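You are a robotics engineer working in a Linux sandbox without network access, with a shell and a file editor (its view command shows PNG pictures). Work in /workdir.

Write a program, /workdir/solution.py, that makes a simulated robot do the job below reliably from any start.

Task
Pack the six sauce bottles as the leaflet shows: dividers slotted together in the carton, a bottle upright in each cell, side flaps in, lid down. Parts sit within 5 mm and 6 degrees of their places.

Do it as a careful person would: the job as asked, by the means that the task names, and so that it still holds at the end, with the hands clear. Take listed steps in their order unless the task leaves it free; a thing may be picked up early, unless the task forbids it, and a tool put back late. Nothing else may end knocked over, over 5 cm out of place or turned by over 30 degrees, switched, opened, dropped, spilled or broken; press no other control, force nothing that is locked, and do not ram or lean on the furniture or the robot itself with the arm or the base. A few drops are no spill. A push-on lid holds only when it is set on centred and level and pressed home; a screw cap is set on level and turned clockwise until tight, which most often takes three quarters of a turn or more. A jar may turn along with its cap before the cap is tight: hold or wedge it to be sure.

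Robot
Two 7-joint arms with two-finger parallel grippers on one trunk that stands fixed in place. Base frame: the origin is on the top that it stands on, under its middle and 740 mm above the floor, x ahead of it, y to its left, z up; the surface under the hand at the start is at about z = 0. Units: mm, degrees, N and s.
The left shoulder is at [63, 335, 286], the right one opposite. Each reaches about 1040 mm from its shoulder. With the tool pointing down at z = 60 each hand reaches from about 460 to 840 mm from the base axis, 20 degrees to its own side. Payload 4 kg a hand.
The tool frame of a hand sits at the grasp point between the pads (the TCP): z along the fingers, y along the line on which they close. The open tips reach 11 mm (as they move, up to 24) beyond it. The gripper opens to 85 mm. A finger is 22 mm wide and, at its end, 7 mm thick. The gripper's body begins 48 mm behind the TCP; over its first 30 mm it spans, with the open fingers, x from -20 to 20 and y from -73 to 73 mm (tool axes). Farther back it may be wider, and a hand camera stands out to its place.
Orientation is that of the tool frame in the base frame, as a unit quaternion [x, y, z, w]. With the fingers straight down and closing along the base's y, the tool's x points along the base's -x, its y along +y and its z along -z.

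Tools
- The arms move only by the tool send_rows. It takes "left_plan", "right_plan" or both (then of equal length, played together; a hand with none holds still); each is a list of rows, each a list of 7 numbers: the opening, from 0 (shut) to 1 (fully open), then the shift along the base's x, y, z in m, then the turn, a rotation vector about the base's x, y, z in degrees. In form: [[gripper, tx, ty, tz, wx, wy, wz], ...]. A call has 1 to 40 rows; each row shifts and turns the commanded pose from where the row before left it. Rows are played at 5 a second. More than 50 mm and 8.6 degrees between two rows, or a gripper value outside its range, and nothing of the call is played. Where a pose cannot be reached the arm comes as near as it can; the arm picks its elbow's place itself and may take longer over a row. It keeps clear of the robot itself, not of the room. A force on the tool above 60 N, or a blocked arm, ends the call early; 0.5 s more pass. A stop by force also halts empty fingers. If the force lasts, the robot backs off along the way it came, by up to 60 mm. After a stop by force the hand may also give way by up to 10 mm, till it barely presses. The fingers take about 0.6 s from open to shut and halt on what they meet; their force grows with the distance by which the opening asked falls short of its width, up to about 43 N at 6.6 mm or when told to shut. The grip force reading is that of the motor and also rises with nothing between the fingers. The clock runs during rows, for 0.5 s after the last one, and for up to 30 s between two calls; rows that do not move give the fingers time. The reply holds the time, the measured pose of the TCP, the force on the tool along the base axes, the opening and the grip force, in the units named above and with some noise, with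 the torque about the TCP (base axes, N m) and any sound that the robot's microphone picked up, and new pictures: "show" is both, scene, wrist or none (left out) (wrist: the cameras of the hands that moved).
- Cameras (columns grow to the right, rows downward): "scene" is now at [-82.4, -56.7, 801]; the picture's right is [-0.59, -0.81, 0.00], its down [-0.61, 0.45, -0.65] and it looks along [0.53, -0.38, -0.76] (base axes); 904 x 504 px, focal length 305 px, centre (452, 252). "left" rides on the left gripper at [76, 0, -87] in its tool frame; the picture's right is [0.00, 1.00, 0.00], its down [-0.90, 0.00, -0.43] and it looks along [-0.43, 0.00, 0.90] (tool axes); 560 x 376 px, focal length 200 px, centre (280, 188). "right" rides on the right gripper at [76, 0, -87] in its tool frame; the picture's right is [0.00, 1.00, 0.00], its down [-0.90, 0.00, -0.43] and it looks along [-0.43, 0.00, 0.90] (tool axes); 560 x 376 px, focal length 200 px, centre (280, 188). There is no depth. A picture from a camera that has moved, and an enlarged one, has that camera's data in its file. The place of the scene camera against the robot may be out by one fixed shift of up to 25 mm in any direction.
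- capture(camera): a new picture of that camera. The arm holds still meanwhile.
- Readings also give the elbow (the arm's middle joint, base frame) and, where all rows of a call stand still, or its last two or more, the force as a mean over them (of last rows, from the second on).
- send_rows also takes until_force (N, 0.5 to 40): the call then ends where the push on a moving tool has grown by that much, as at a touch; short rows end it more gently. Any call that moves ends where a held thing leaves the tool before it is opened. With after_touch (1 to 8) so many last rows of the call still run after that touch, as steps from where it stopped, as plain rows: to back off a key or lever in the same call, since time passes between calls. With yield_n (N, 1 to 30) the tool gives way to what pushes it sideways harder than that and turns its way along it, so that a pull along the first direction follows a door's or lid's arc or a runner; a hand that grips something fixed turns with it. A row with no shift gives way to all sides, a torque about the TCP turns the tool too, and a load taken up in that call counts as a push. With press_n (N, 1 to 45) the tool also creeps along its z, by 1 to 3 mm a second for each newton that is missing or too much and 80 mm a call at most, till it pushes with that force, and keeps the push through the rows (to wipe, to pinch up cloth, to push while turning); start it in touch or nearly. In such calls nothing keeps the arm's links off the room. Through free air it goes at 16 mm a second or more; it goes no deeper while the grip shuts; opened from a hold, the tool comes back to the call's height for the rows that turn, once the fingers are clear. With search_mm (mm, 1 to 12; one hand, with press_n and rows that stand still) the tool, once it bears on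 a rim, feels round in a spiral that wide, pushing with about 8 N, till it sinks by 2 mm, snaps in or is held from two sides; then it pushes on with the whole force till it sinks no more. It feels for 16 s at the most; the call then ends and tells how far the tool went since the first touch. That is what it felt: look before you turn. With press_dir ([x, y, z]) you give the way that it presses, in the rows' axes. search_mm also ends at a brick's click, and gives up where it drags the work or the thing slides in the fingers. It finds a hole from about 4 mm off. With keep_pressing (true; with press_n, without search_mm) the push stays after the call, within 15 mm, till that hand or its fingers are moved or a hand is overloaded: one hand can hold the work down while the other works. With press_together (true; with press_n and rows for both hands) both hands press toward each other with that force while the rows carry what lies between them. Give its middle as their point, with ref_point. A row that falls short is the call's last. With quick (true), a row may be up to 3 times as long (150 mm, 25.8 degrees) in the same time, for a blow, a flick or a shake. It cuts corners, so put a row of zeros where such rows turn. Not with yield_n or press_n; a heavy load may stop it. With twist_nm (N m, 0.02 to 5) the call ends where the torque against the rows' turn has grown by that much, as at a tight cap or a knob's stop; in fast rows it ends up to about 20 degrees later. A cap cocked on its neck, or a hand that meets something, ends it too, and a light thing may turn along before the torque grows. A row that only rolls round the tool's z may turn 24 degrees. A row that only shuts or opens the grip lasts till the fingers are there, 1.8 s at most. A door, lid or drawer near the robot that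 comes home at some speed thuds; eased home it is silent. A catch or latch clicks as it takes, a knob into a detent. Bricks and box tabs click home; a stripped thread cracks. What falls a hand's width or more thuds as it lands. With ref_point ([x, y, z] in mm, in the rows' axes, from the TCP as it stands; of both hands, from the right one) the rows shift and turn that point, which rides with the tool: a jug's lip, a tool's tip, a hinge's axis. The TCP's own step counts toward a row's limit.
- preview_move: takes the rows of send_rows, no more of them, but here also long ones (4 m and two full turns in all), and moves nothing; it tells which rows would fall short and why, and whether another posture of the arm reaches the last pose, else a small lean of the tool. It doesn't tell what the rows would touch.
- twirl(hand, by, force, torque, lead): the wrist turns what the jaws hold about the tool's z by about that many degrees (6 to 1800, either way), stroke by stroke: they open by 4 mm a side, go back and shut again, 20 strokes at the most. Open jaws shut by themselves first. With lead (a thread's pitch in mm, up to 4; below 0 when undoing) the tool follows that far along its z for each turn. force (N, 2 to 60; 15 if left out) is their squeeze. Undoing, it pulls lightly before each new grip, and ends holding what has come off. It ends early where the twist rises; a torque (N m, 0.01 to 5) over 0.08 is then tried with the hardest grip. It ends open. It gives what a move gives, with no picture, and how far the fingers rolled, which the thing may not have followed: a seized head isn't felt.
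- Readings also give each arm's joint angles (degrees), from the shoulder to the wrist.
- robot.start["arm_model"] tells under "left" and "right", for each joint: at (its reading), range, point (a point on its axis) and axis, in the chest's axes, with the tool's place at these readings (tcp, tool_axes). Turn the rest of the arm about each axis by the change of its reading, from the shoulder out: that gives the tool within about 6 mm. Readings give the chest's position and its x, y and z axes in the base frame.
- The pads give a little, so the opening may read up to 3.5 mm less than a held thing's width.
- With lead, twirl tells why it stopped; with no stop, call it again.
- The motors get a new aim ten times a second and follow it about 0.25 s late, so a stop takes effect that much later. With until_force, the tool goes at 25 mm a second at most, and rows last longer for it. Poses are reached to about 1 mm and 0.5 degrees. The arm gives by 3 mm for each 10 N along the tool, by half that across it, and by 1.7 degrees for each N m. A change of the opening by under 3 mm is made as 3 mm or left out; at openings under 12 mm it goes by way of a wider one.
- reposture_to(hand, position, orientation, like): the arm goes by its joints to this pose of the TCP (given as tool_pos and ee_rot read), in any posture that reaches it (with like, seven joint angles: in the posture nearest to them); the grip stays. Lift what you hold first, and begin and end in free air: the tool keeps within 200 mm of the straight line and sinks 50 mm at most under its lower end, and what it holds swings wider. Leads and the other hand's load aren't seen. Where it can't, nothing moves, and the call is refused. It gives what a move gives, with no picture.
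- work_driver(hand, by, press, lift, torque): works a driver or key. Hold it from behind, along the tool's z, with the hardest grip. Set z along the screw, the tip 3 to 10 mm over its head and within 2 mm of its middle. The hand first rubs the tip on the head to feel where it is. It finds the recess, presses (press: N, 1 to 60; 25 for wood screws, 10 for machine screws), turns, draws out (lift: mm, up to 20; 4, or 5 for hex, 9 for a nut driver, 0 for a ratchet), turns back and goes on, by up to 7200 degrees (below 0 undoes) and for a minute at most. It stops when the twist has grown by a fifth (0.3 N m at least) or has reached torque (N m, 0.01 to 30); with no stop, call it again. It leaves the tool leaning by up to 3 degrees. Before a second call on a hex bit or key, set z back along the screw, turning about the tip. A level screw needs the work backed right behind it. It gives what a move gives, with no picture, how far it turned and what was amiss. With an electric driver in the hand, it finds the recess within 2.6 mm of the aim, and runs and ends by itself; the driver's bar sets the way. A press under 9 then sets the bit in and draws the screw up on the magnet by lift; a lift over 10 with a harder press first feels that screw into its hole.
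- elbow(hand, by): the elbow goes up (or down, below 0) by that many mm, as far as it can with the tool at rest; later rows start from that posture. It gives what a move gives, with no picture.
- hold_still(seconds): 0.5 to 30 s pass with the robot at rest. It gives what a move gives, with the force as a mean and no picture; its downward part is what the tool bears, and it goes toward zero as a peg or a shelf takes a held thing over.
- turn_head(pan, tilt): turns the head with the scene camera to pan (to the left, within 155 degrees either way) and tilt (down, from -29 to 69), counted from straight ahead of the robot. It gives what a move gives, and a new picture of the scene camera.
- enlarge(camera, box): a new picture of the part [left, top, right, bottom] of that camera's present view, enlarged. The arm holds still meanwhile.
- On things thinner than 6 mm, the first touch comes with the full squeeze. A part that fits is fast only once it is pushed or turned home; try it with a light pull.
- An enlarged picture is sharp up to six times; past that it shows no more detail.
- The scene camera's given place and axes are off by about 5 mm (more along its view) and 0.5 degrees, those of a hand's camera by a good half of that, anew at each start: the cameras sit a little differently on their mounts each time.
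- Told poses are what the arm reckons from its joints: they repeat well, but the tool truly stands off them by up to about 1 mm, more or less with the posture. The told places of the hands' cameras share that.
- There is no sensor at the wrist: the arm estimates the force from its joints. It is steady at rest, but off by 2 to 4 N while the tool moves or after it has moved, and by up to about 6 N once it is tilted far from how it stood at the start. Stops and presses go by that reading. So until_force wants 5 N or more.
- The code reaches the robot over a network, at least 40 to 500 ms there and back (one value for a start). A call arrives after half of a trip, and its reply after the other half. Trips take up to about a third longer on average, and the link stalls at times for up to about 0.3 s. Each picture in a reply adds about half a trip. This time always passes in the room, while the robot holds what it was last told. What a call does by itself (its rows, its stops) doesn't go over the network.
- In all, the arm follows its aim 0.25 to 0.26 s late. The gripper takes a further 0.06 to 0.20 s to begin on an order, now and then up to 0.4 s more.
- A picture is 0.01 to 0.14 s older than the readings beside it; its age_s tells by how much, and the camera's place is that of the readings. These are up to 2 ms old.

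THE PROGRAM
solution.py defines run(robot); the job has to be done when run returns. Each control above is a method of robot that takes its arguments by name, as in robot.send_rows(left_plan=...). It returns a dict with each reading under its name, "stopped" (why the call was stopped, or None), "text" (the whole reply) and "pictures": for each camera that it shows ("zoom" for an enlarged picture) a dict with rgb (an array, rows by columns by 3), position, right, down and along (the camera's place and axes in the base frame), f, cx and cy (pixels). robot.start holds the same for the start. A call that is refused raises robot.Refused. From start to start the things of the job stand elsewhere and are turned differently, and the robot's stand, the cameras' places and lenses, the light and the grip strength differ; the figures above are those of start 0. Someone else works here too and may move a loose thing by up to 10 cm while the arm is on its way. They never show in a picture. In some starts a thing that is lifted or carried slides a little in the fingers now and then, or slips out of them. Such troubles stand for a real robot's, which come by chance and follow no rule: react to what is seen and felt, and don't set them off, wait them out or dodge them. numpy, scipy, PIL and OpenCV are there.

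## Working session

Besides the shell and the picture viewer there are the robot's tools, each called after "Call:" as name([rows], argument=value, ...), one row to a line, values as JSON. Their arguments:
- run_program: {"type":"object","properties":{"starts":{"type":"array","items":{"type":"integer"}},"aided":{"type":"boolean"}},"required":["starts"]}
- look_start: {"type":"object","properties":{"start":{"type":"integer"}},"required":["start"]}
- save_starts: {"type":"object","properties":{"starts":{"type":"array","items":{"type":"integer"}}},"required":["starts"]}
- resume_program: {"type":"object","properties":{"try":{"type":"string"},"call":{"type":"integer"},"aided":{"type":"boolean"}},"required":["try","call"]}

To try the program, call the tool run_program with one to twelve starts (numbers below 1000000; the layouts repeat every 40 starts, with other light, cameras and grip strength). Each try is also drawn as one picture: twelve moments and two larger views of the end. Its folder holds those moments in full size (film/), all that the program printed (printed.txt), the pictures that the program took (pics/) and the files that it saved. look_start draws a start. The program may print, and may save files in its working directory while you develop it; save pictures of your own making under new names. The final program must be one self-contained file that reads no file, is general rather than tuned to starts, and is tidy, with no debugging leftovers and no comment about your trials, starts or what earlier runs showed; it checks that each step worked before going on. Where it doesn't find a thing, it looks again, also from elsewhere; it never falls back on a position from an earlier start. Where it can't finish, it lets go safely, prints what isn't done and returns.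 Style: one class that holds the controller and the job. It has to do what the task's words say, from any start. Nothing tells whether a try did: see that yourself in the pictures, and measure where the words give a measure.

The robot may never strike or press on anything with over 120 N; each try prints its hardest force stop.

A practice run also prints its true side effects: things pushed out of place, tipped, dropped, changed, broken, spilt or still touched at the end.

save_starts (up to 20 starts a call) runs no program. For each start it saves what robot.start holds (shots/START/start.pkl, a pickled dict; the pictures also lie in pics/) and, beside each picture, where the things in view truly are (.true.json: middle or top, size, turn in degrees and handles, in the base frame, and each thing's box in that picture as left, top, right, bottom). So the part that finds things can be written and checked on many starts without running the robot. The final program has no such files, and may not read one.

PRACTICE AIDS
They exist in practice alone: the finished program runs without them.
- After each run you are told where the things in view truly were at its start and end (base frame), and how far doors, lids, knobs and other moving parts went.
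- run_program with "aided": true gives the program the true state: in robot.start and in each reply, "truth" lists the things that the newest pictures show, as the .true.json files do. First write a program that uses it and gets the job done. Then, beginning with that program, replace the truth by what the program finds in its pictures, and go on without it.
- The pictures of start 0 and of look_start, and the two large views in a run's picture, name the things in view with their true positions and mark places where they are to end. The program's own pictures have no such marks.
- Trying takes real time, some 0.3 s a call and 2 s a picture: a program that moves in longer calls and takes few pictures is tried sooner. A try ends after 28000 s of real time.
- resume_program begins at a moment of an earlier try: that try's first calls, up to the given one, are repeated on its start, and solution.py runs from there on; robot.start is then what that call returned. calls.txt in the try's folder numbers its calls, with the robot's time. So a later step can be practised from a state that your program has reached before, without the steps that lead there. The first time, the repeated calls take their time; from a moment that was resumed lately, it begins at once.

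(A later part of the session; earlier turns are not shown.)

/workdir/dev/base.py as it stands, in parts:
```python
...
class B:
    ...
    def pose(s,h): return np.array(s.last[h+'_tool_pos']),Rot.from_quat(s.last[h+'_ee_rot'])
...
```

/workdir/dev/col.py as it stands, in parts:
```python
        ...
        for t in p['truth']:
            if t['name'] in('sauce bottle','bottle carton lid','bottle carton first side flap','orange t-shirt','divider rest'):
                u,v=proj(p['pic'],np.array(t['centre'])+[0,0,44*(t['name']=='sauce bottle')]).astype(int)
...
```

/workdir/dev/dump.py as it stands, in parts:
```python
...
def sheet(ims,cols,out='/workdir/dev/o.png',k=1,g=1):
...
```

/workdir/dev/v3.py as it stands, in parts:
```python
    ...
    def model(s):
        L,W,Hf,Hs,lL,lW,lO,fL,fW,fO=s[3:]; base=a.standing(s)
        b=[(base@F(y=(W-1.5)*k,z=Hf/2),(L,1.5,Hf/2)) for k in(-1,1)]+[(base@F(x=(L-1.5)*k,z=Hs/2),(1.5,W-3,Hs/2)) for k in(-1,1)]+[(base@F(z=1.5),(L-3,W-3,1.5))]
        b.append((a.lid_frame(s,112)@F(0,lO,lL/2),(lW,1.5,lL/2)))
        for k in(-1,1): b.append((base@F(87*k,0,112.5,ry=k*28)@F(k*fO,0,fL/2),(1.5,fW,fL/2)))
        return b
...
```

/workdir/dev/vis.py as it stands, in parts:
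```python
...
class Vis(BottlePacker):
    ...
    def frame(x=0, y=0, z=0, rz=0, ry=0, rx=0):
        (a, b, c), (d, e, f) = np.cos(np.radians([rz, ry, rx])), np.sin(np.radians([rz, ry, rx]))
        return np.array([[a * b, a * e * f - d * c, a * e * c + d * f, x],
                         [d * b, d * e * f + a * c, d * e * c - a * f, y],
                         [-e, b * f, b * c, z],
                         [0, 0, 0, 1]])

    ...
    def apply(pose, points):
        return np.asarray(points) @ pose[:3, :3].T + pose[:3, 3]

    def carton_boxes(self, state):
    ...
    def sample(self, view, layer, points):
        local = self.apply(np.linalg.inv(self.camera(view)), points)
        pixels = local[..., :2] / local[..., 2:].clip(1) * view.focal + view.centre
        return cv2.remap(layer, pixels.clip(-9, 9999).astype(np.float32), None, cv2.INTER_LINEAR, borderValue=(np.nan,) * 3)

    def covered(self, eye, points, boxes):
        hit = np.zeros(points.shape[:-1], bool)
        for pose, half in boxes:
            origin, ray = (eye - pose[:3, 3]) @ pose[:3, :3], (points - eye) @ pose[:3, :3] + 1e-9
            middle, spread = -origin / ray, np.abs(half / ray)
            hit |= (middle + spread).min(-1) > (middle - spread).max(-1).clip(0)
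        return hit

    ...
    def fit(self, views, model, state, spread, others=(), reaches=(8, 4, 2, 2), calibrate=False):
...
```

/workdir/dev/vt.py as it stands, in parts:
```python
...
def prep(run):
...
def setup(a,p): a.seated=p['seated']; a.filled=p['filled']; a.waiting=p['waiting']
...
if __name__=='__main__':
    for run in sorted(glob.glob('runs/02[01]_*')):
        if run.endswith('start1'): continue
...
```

View /workdir/dev/o.png

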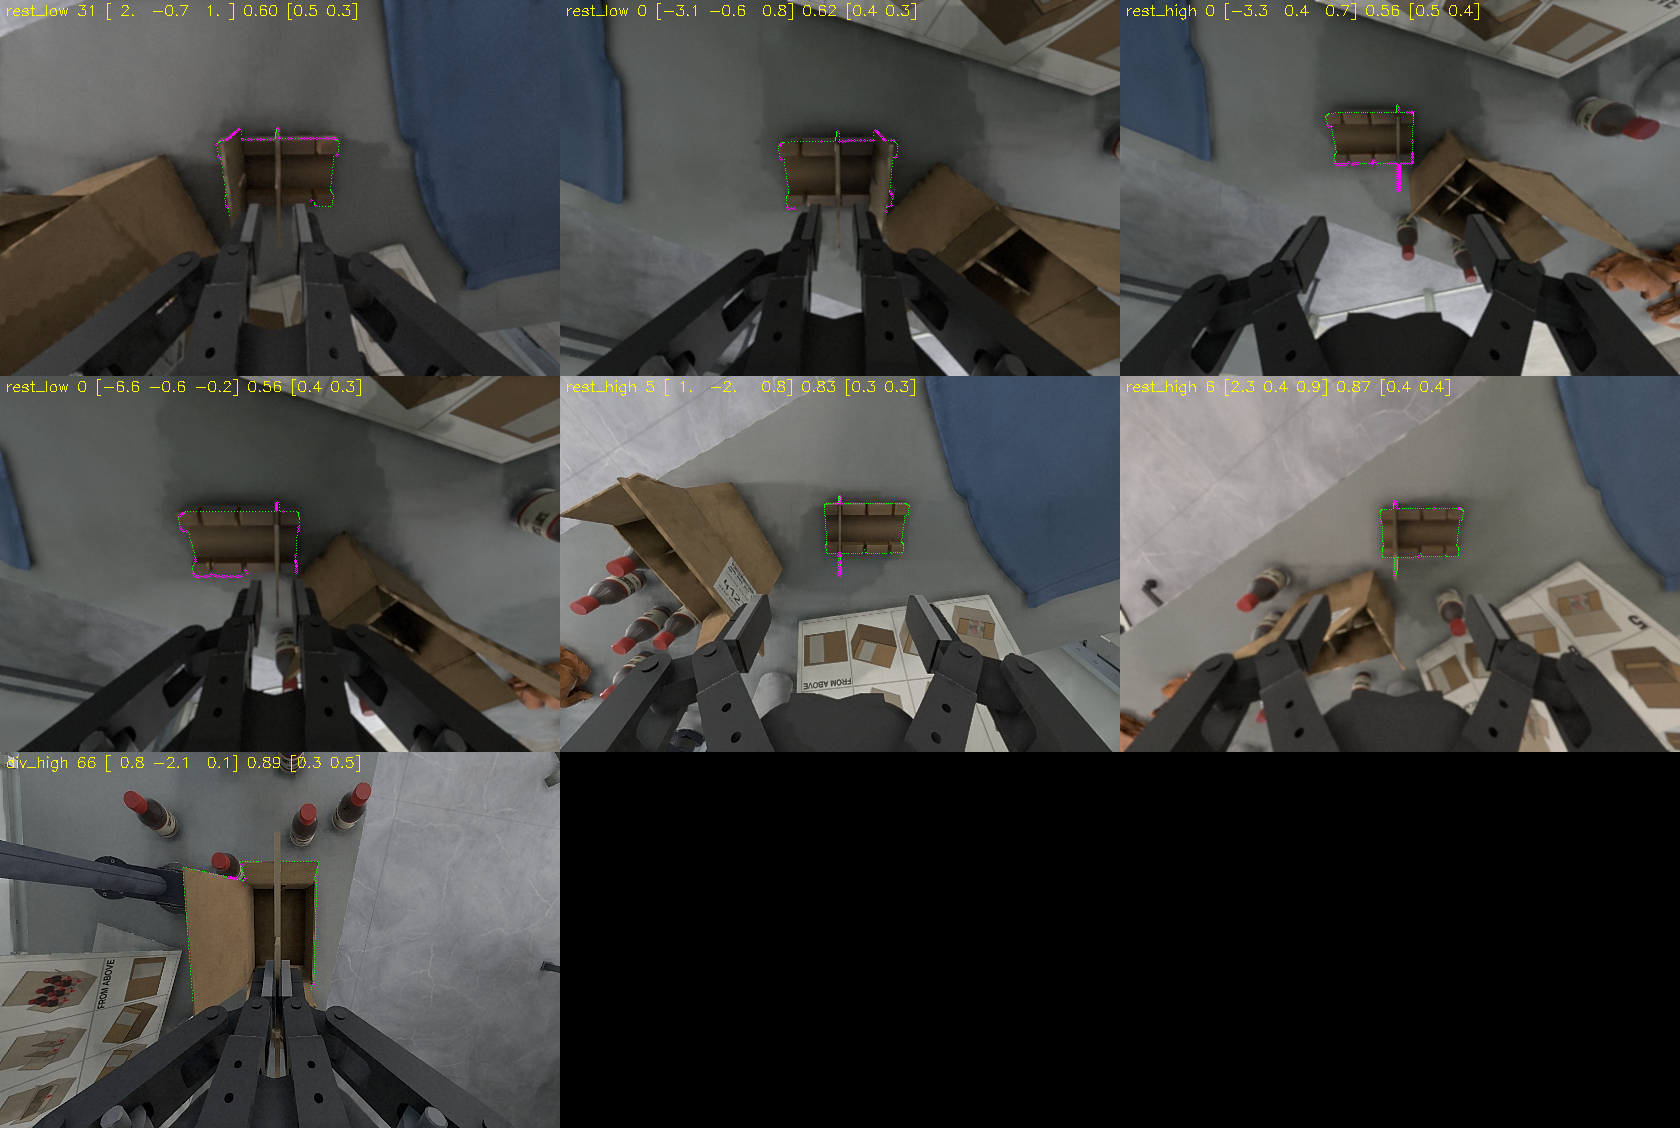

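```bash
cd /workdir; cat >> dev/vis.py <<'E'

    def cloud(self, boxes, spacing):
        grids = [np.meshgrid(*[np.linspace(-h, h, int(2 * h / spacing) + 2) if h > 4 else [0.0] for h in half]) for _, half in boxes]
        return np.concatenate([self.apply(pose, np.stack(grid, -1).reshape(-1, 3)) for (pose, _), grid in zip(boxes, grids)])

    def search(self, views, model, shape, spread, others=()):
        step, margin = 10, 16
        floor = np.mgrid[-350:900:step, -1200:700:step, :1].T[0].astype(float)
        inside = self.cloud([(pose, np.maximum(np.subtract(half, 6), 1)) for pose, half in model([0, 0, 0, *shape])], 30)
        layers = []
        for height in range(0, int(inside[:, 2].max()) + step, step):
            points = floor + [0, 0, height]
            votes = np.array([np.where(self.covered(view.pose[:3, 3], points, [*view.blind, *others]), np.nan,
                                       self.sample(view, view.card, points)) for view in views])
            layers.append(np.nan_to_num(np.nanmean(votes, 0) + np.nanmin(votes, 0), nan=0.5) / 2)
        guesses = []
        for yaw in range(0, 360, 10):
            cells = np.rint(self.apply(self.frame(rz=yaw), inside) / step).astype(int)
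            score = sum(np.roll(layers[z], (-y, -x), (0, 1)) for x, y, z in cells) / len(cells)
            peaks = (score == cv2.dilate(score, np.ones((5, 5)))) & (score > 0.4)
            guesses += [(value, [*spot[:2], yaw, *shape]) for value, spot in zip(score[peaks], floor[peaks])]
        guesses = sorted(guesses, reverse=True)[:16]
        self.g=guesses
        fits = [self.fit(views, model, guess, spread, others) for _, guess in guesses]
        self.f=fits
        return max(fits, key=lambda fit: fit[1], default=(None, 0))

    def caps(self, view):
        camera = self.camera(view)
        count, labels = cv2.connectedComponents(cv2.morphologyEx((view.red > 0.3).astype(np.uint8), cv2.MORPH_OPEN, np.ones((3, 3))))
        found = []
        for label in range(1, count):
            pixels = np.argwhere(labels == label)[:, ::-1]
            if pixels.min() == 0 or (pixels.max(0) + 1 == labels.shape[::-1]).any():
                continue
            rays = np.c_[(pixels - view.centre) / view.focal, np.ones(len(pixels))]
            lengths = np.linalg.norm(rays, axis=1)
            ray = camera[:3, :3] @ (lengths ** -4 @ rays)
            ray /= np.linalg.norm(ray)
            distance = (95 - camera[2, 3]) / ray[2]
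            area = (lengths ** -3).sum() * (distance / view.focal) ** 2
            if ray[2] < -0.3:
                found.append((camera[:2, 3] + distance * ray[:2], area / (547 * -ray[2] + 475 * np.hypot(*ray[:2]))))
        return found
E
cat > dev/v5.py <<'E'
from vt import *
import warnings; warnings.simplefilter('ignore')
for run in sorted(glob.glob('runs/02[01]_*'))[int(sys.argv[1])::2]:
    a,P=prep(run[5:]); C=P[1:4]; setup(a,C[0]); V=[p['view'] for p in C]; t0=time.time()
    def rep(s,q,tr):
        e=s[:3]-tr[:3]; e[2]=(e[2]+180)%360-180
        good=[np.hypot(*(f[0][:2]-s[:2]))<5 and abs((f[0][2]-s[2]+180)%360-180)<5 for f in a.f]
        return f"{e} q{q:.2f} first{good.index(True)} n{sum(good)} next{max([f[1] for f,g in zip(a.f,good) if not g],default=0):.2f} g{a.g[0][0]:.2f}"
    s,q=a.search(V,a.carton_boxes,[112,118,118],[20,20,10,2,2,2]); o=rep(s,q,C[0]['carton'])
    r,q=a.search(V,a.rest_boxes,[],[20,20,10],a.carton_boxes(s))
    print(run[14:],o,'|',rep(r,q,C[0]['rest'] if C[0]['rest'] is not None else np.zeros(3)) if r is not None else None,'%.0fs'%(time.time()-t0))
    B=np.unique([t['centre'][:2] for p in P[:7] for t in p['truth'] if t['name']=='sauce bottle'],axis=0); M=[[] for b in B]; F=[]
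    for v in V:
        for spot,size in a.caps(v):
            d=np.linalg.norm(B-spot,axis=1)
            if d.min()<20: M[d.argmin()].append('%.0f/%.1f'%(d.min(),size))
            elif .3<size<3: F.append((*spot.round().tolist(),round(float(size),1)))
    print('    ',' | '.join(' '.join(m) for m in M),'false',F)
E
export OMP_NUM_THREADS=1; (python3 dev/v5.py 0 > /tmp/a.txt & python3 dev/v5.py 1 > /tmp/b.txt; wait); cat /tmp/a.txt /tmp/b.txt
```

```text
26 [-0.6  2.1  0.2] q0.91 first11 n1 next0.72 g0.67 | None 6s
     1/1.0 |  | 3/0.9 | 1/1.1 3/1.1 | 2/1.2 4/1.2 | 1/1.2 2/1.1 6/1.0 false [(-193.0, -198.0, 1.1)]
0 [2.  0.9 0.3] q0.83 first0 n3 next0.44 g0.93 | [3.1 1.9 1.2] q0.72 first0 n4 next0.43 g0.85 8s
     12/1.2 9/1.0 9/1.1 | 12/1.3 7/1.4 4/0.9 | 11/1.1 3/1.4 6/1.1 | 8/1.2 4/1.5 2/1.4 | 14/1.0 9/1.2 1/1.2 | 13/1.0 7/1.3 3/1.2 false []
16 [-0.5 -3.7 -0.3] q0.72 first0 n4 next0.26 g0.93 | [-2.7 -4.4  0.6] q0.85 first0 n6 next0.55 g0.76 8s
     7/1.2 8/1.3 7/1.1 | 5/1.2 6/1.3 9/1.2 | 4/1.4 7/1.2 | 4/1.2 7/1.3 10/1.1 | 3/1.2 3/1.3 8/1.1 | 3/1.1 3/1.2 9/1.1 false [(40.0, -623.0, 0.5), (-1.0, -574.0, 1.2), (12.0, -511.0, 1.1)]
2 [ 0.2 -0.3  0.2] q0.86 first13 n1 next0.61 g0.93 | [-0.6 -0.7 -0.5] q0.90 first0 n5 next0.53 g0.87 9s
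     5/1.3 5/1.3 1/1.2 | 4/1.3 2/1.4 1/1.0 | 4/1.1 3/1.3 2/1.2 | 3/1.2 2/1.2 1/1.0 | 4/1.0 3/1.3 1/1.2 | 3/1.1 1/1.4 1/1.0 false [(-64.0, -516.0, 1.2), (-51.0, -453.0, 1.1)]
5 [-0.7  0.3 -0.1] q0.90 first0 n5 next0.55 g0.89 | [0.8 1.  0.3] q0.90 first0 n6 next0.55 g0.78 9s
     7/1.2 6/1.2 | 3/1.4 6/1.2 | 6/1.2 5/1.3 6/1.2 | 5/1.3 4/1.3 6/1.2 | 6/1.1 2/1.4 6/1.1 | 5/1.3 3/1.4 4/1.1 false [(84.0, -516.0, 1.3)]
66 [1.2 0.1 0.1] q0.90 first1 n1 next0.62 g0.94 | [ 0.4 -0.2  0.4] q0.92 first0 n6 next0.57 g0.85 9s
     6/1.1 6/0.7 13/0.8 | 1/1.4 | 3/1.2 8/0.4 | 4/1.1 9/1.1 | 4/1.2 6/1.1 | 3/1.1 7/1.1 12/0.9 false [(-204.0, -161.0, 1.2)]
8 [-1.5 -0.2  0.8] q0.68 first0 n5 next0.43 g0.85 | [-0.2  1.9  0.6] q0.84 first0 n5 next0.49 g0.81 9s
     8/1.1 7/1.2 10/0.4 | 5/1.2 5/1.3 10/1.1 | 6/1.1 2/1.3 7/1.3 | 5/1.1 3/1.2 10/1.1 | 11/1.0 5/1.1 6/1.1 | 7/1.0 2/1.3 9/1.1 false [(-41.0, -618.0, 1.2)]Traceback (most recent call last):
  File "/workdir/dev/v5.py", line 9, in <module>
    s,q=a.search(V,a.carton_boxes,[112,118,118],[20,20,10,2,2,2]); o=rep(s,q,C[0]['carton'])
                                                                     ~~~^^^^^^^^^^^^^^^^^^^^
  File "/workdir/dev/v5.py", line 6, in rep
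    e=s[:3]-tr[:3]; e[2]=(e[2]+180)%360-180
      ~^^^^
TypeError: 'NoneType' object is not subscriptable
```

```bash
cd /workdir; cat > dev/v6.py <<'E'
from vt import *
ims=[]
for run in ('020_start10','021_start2','021_start66','021_start3'):
    a,P=prep(run); ims+=[p['pic']['rgb'] for p in P[1:4]]
sheet(ims,3,g=.8,k=.9)
E
export OMP_NUM_THREADS=1; python3 dev/v6.py
```

```text
(no output)
```

View /workdir/dev/o.png

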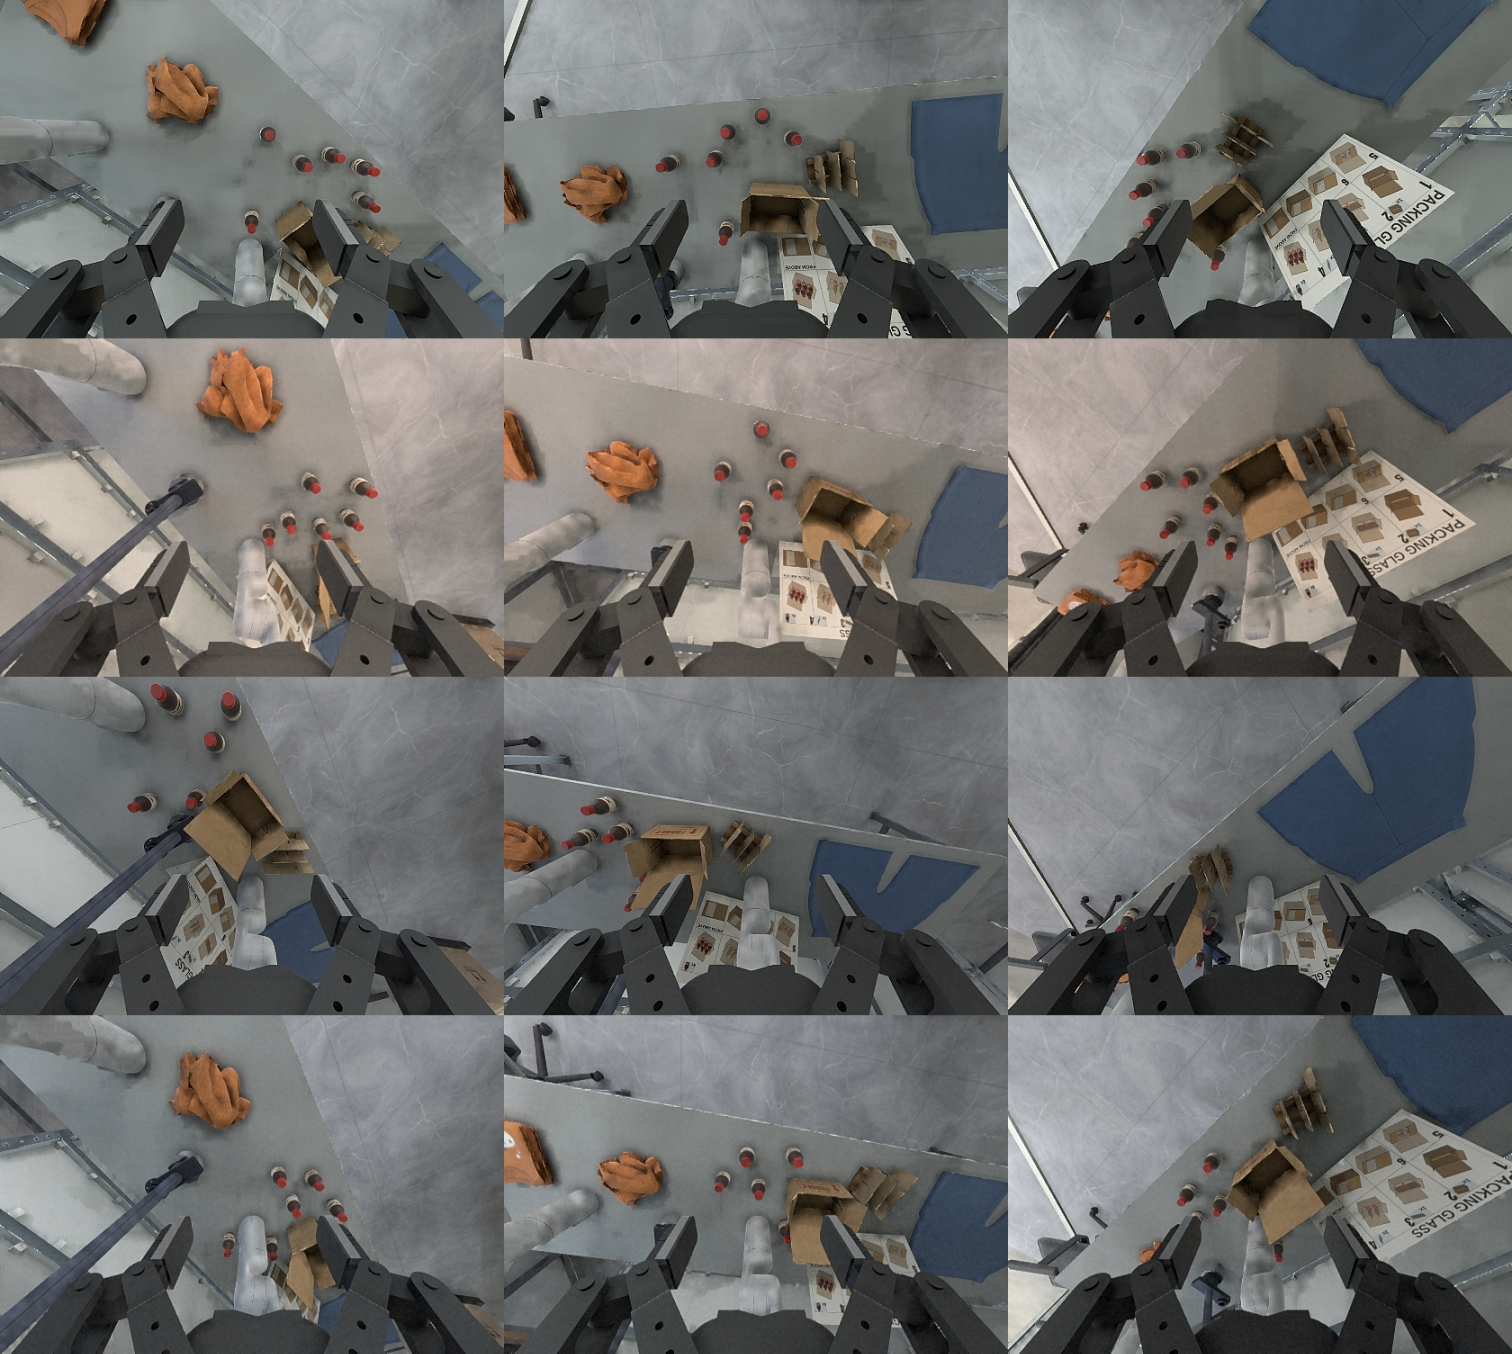

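```bash
cd /workdir && ls -la . dev runs | head -120 && wc -l dev/*.py
```

```text
.:
total 56
drwxr-xr-x  7 agent agent  4096 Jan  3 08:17 .
drwxr-xr-x 22 root  root   4096 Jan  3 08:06 ..
drwxr-xr-x  2 agent agent  4096 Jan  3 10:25 dev
drwxr-xr-x  2 agent agent  4096 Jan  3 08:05 pics
drwxr-xr-x 34 agent agent  4096 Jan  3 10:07 runs
drwxr-xr-x 42 agent agent  4096 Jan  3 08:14 shots
-rw-r--r--  1 agent agent 26865 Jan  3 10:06 solution.py
drwxr-xr-x  3 agent agent  4096 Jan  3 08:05 start0

dev:
total 33596
drwxr-xr-x 2 agent agent    4096 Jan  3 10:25 .
drwxr-xr-x 7 agent agent    4096 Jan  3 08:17 ..
-rw-r--r-- 1 agent agent    3433 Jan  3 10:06 aid1.py
-rw-r--r-- 1 agent agent    2083 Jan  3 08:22 base.py
-rw-r--r-- 1 agent agent    1369 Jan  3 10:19 col.py
-rw-r--r-- 1 agent agent    1202 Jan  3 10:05 dump.py
-rw-r--r-- 1 agent agent    6273 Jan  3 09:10 kin.py
-rw-r--r-- 1 agent agent    1217 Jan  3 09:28 layouts.py
-rw-r--r-- 1 agent agent 3987127 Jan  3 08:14 m0.png
-rw-r--r-- 1 agent agent 4210322 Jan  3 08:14 m12.png
-rw-r--r-- 1 agent agent 3994174 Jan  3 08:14 m18.png
-rw-r--r-- 1 agent agent 4183817 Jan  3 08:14 m24.png
-rw-r--r-- 1 agent agent 4184948 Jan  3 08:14 m30.png
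-rw-r--r-- 1 agent agent 2629798 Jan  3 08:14 m36.png
-rw-r--r-- 1 agent agent 3826582 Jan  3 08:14 m6.png
-rw-r--r-- 1 agent agent     436 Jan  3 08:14 mont.py
-rw-r--r-- 1 agent agent 2993581 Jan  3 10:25 o.png
-rw-r--r-- 1 agent agent 2300068 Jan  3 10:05 o2.png
-rw-r--r-- 1 agent agent 1941206 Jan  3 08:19 o3.png
-rw-r--r-- 1 agent agent   23432 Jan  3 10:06 p1.py
-rw-r--r-- 1 agent agent    1525 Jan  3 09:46 plantest.py
-rw-r--r-- 1 agent agent    1480 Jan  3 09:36 plot.py
-rw-r--r-- 1 agent agent     790 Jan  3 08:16 sheet.py
-rw-r--r-- 1 agent agent    1067 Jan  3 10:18 slide.py
-rw-r--r-- 1 agent agent    1040 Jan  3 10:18 slide2.py
-rw-r--r-- 1 agent agent    3475 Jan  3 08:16 t.py
-rw-r--r-- 1 agent agent     957 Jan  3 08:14 tab.py
-rw-r--r-- 1 agent agent     486 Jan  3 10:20 v2.py
-rw-r--r-- 1 agent agent    1693 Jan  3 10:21 v3.py
-rw-r--r-- 1 agent agent    1303 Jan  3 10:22 v4.py
-rw-r--r-- 1 agent agent    1292 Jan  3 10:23 v5.py
-rw-r--r-- 1 agent agent     173 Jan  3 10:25 v6.py
-rw-r--r-- 1 agent agent   10310 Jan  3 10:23 vis.py
-rw-r--r-- 1 agent agent    2711 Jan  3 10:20 vt.py

runs:
total 136
drwxr-xr-x 34 agent agent 4096 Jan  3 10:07 .
drwxr-xr-x  7 agent agent 4096 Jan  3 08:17 ..
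drwxr-xr-x  3 agent agent 4096 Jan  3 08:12 002_start1
drwxr-xr-x  4 agent agent 4096 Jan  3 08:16 004_start0
drwxr-xr-x  4 agent agent 4096 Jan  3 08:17 005_start4
drwxr-xr-x  4 agent agent 4096 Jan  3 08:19 006_start35
drwxr-xr-x  4 agent agent 4096 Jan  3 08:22 007_start35
drwxr-xr-x  4 agent agent 4096 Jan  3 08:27 008_start35
drwxr-xr-x  4 agent agent 4096 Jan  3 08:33 009_start35
drwxr-xr-x  4 agent agent 4096 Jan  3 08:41 010_start35
drwxr-xr-x  4 agent agent 4096 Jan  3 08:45 011_start35
drwxr-xr-x  4 agent agent 4096 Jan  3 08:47 012_start35
drwxr-xr-x  4 agent agent 4096 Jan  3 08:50 013_start35
drwxr-xr-x  4 agent agent 4096 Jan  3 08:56 014_start35
drwxr-xr-x  4 agent agent 4096 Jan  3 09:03 015_start35
drwxr-xr-x  4 agent agent 4096 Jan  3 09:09 016_start35
drwxr-xr-x  4 agent agent 4096 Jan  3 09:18 017_start35
drwxr-xr-x  4 agent agent 4096 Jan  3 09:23 018_start35
drwxr-xr-x  4 agent agent 4096 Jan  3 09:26 019_start35
drwxr-xr-x  4 agent agent 4096 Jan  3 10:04 020_start10
drwxr-xr-x  4 agent agent 4096 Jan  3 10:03 020_start26
drwxr-xr-x  4 agent agent 4096 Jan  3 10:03 020_start31
drwxr-xr-x  4 agent agent 4096 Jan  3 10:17 021_start0
drwxr-xr-x  4 agent agent 4096 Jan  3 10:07 021_start1
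drwxr-xr-x  4 agent agent 4096 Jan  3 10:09 021_start16
drwxr-xr-x  4 agent agent 4096 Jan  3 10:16 021_start19
drwxr-xr-x  4 agent agent 4096 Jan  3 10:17 021_start2
drwxr-xr-x  4 agent agent 4096 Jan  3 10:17 021_start3
drwxr-xr-x  4 agent agent 4096 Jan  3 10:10 021_start5
drwxr-xr-x  4 agent agent 4096 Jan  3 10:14 021_start6
drwxr-xr-x  4 agent agent 4096 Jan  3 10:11 021_start66
drwxr-xr-x  4 agent agent 4096 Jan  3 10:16 021_start7
drwxr-xr-x  4 agent agent 4096 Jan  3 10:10 021_start8
drwxr-xr-x  4 agent agent 4096 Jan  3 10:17 021_start9
   56 dev/aid1.py
   36 dev/base.py
   19 dev/col.py
   23 dev/dump.py
   81 dev/kin.py
   23 dev/layouts.py
   11 dev/mont.py
  445 dev/p1.py
   31 dev/plantest.py
   23 dev/plot.py
   15 dev/sheet.py
   18 dev/slide.py
   16 dev/slide2.py
   66 dev/t.py
   18 dev/tab.py
    7 dev/v2.py
   22 dev/v3.py
   18 dev/v4.py
   18 dev/v5.py
    5 dev/v6.py
  172 dev/vis.py
   41 dev/vt.py
 1164 total
```

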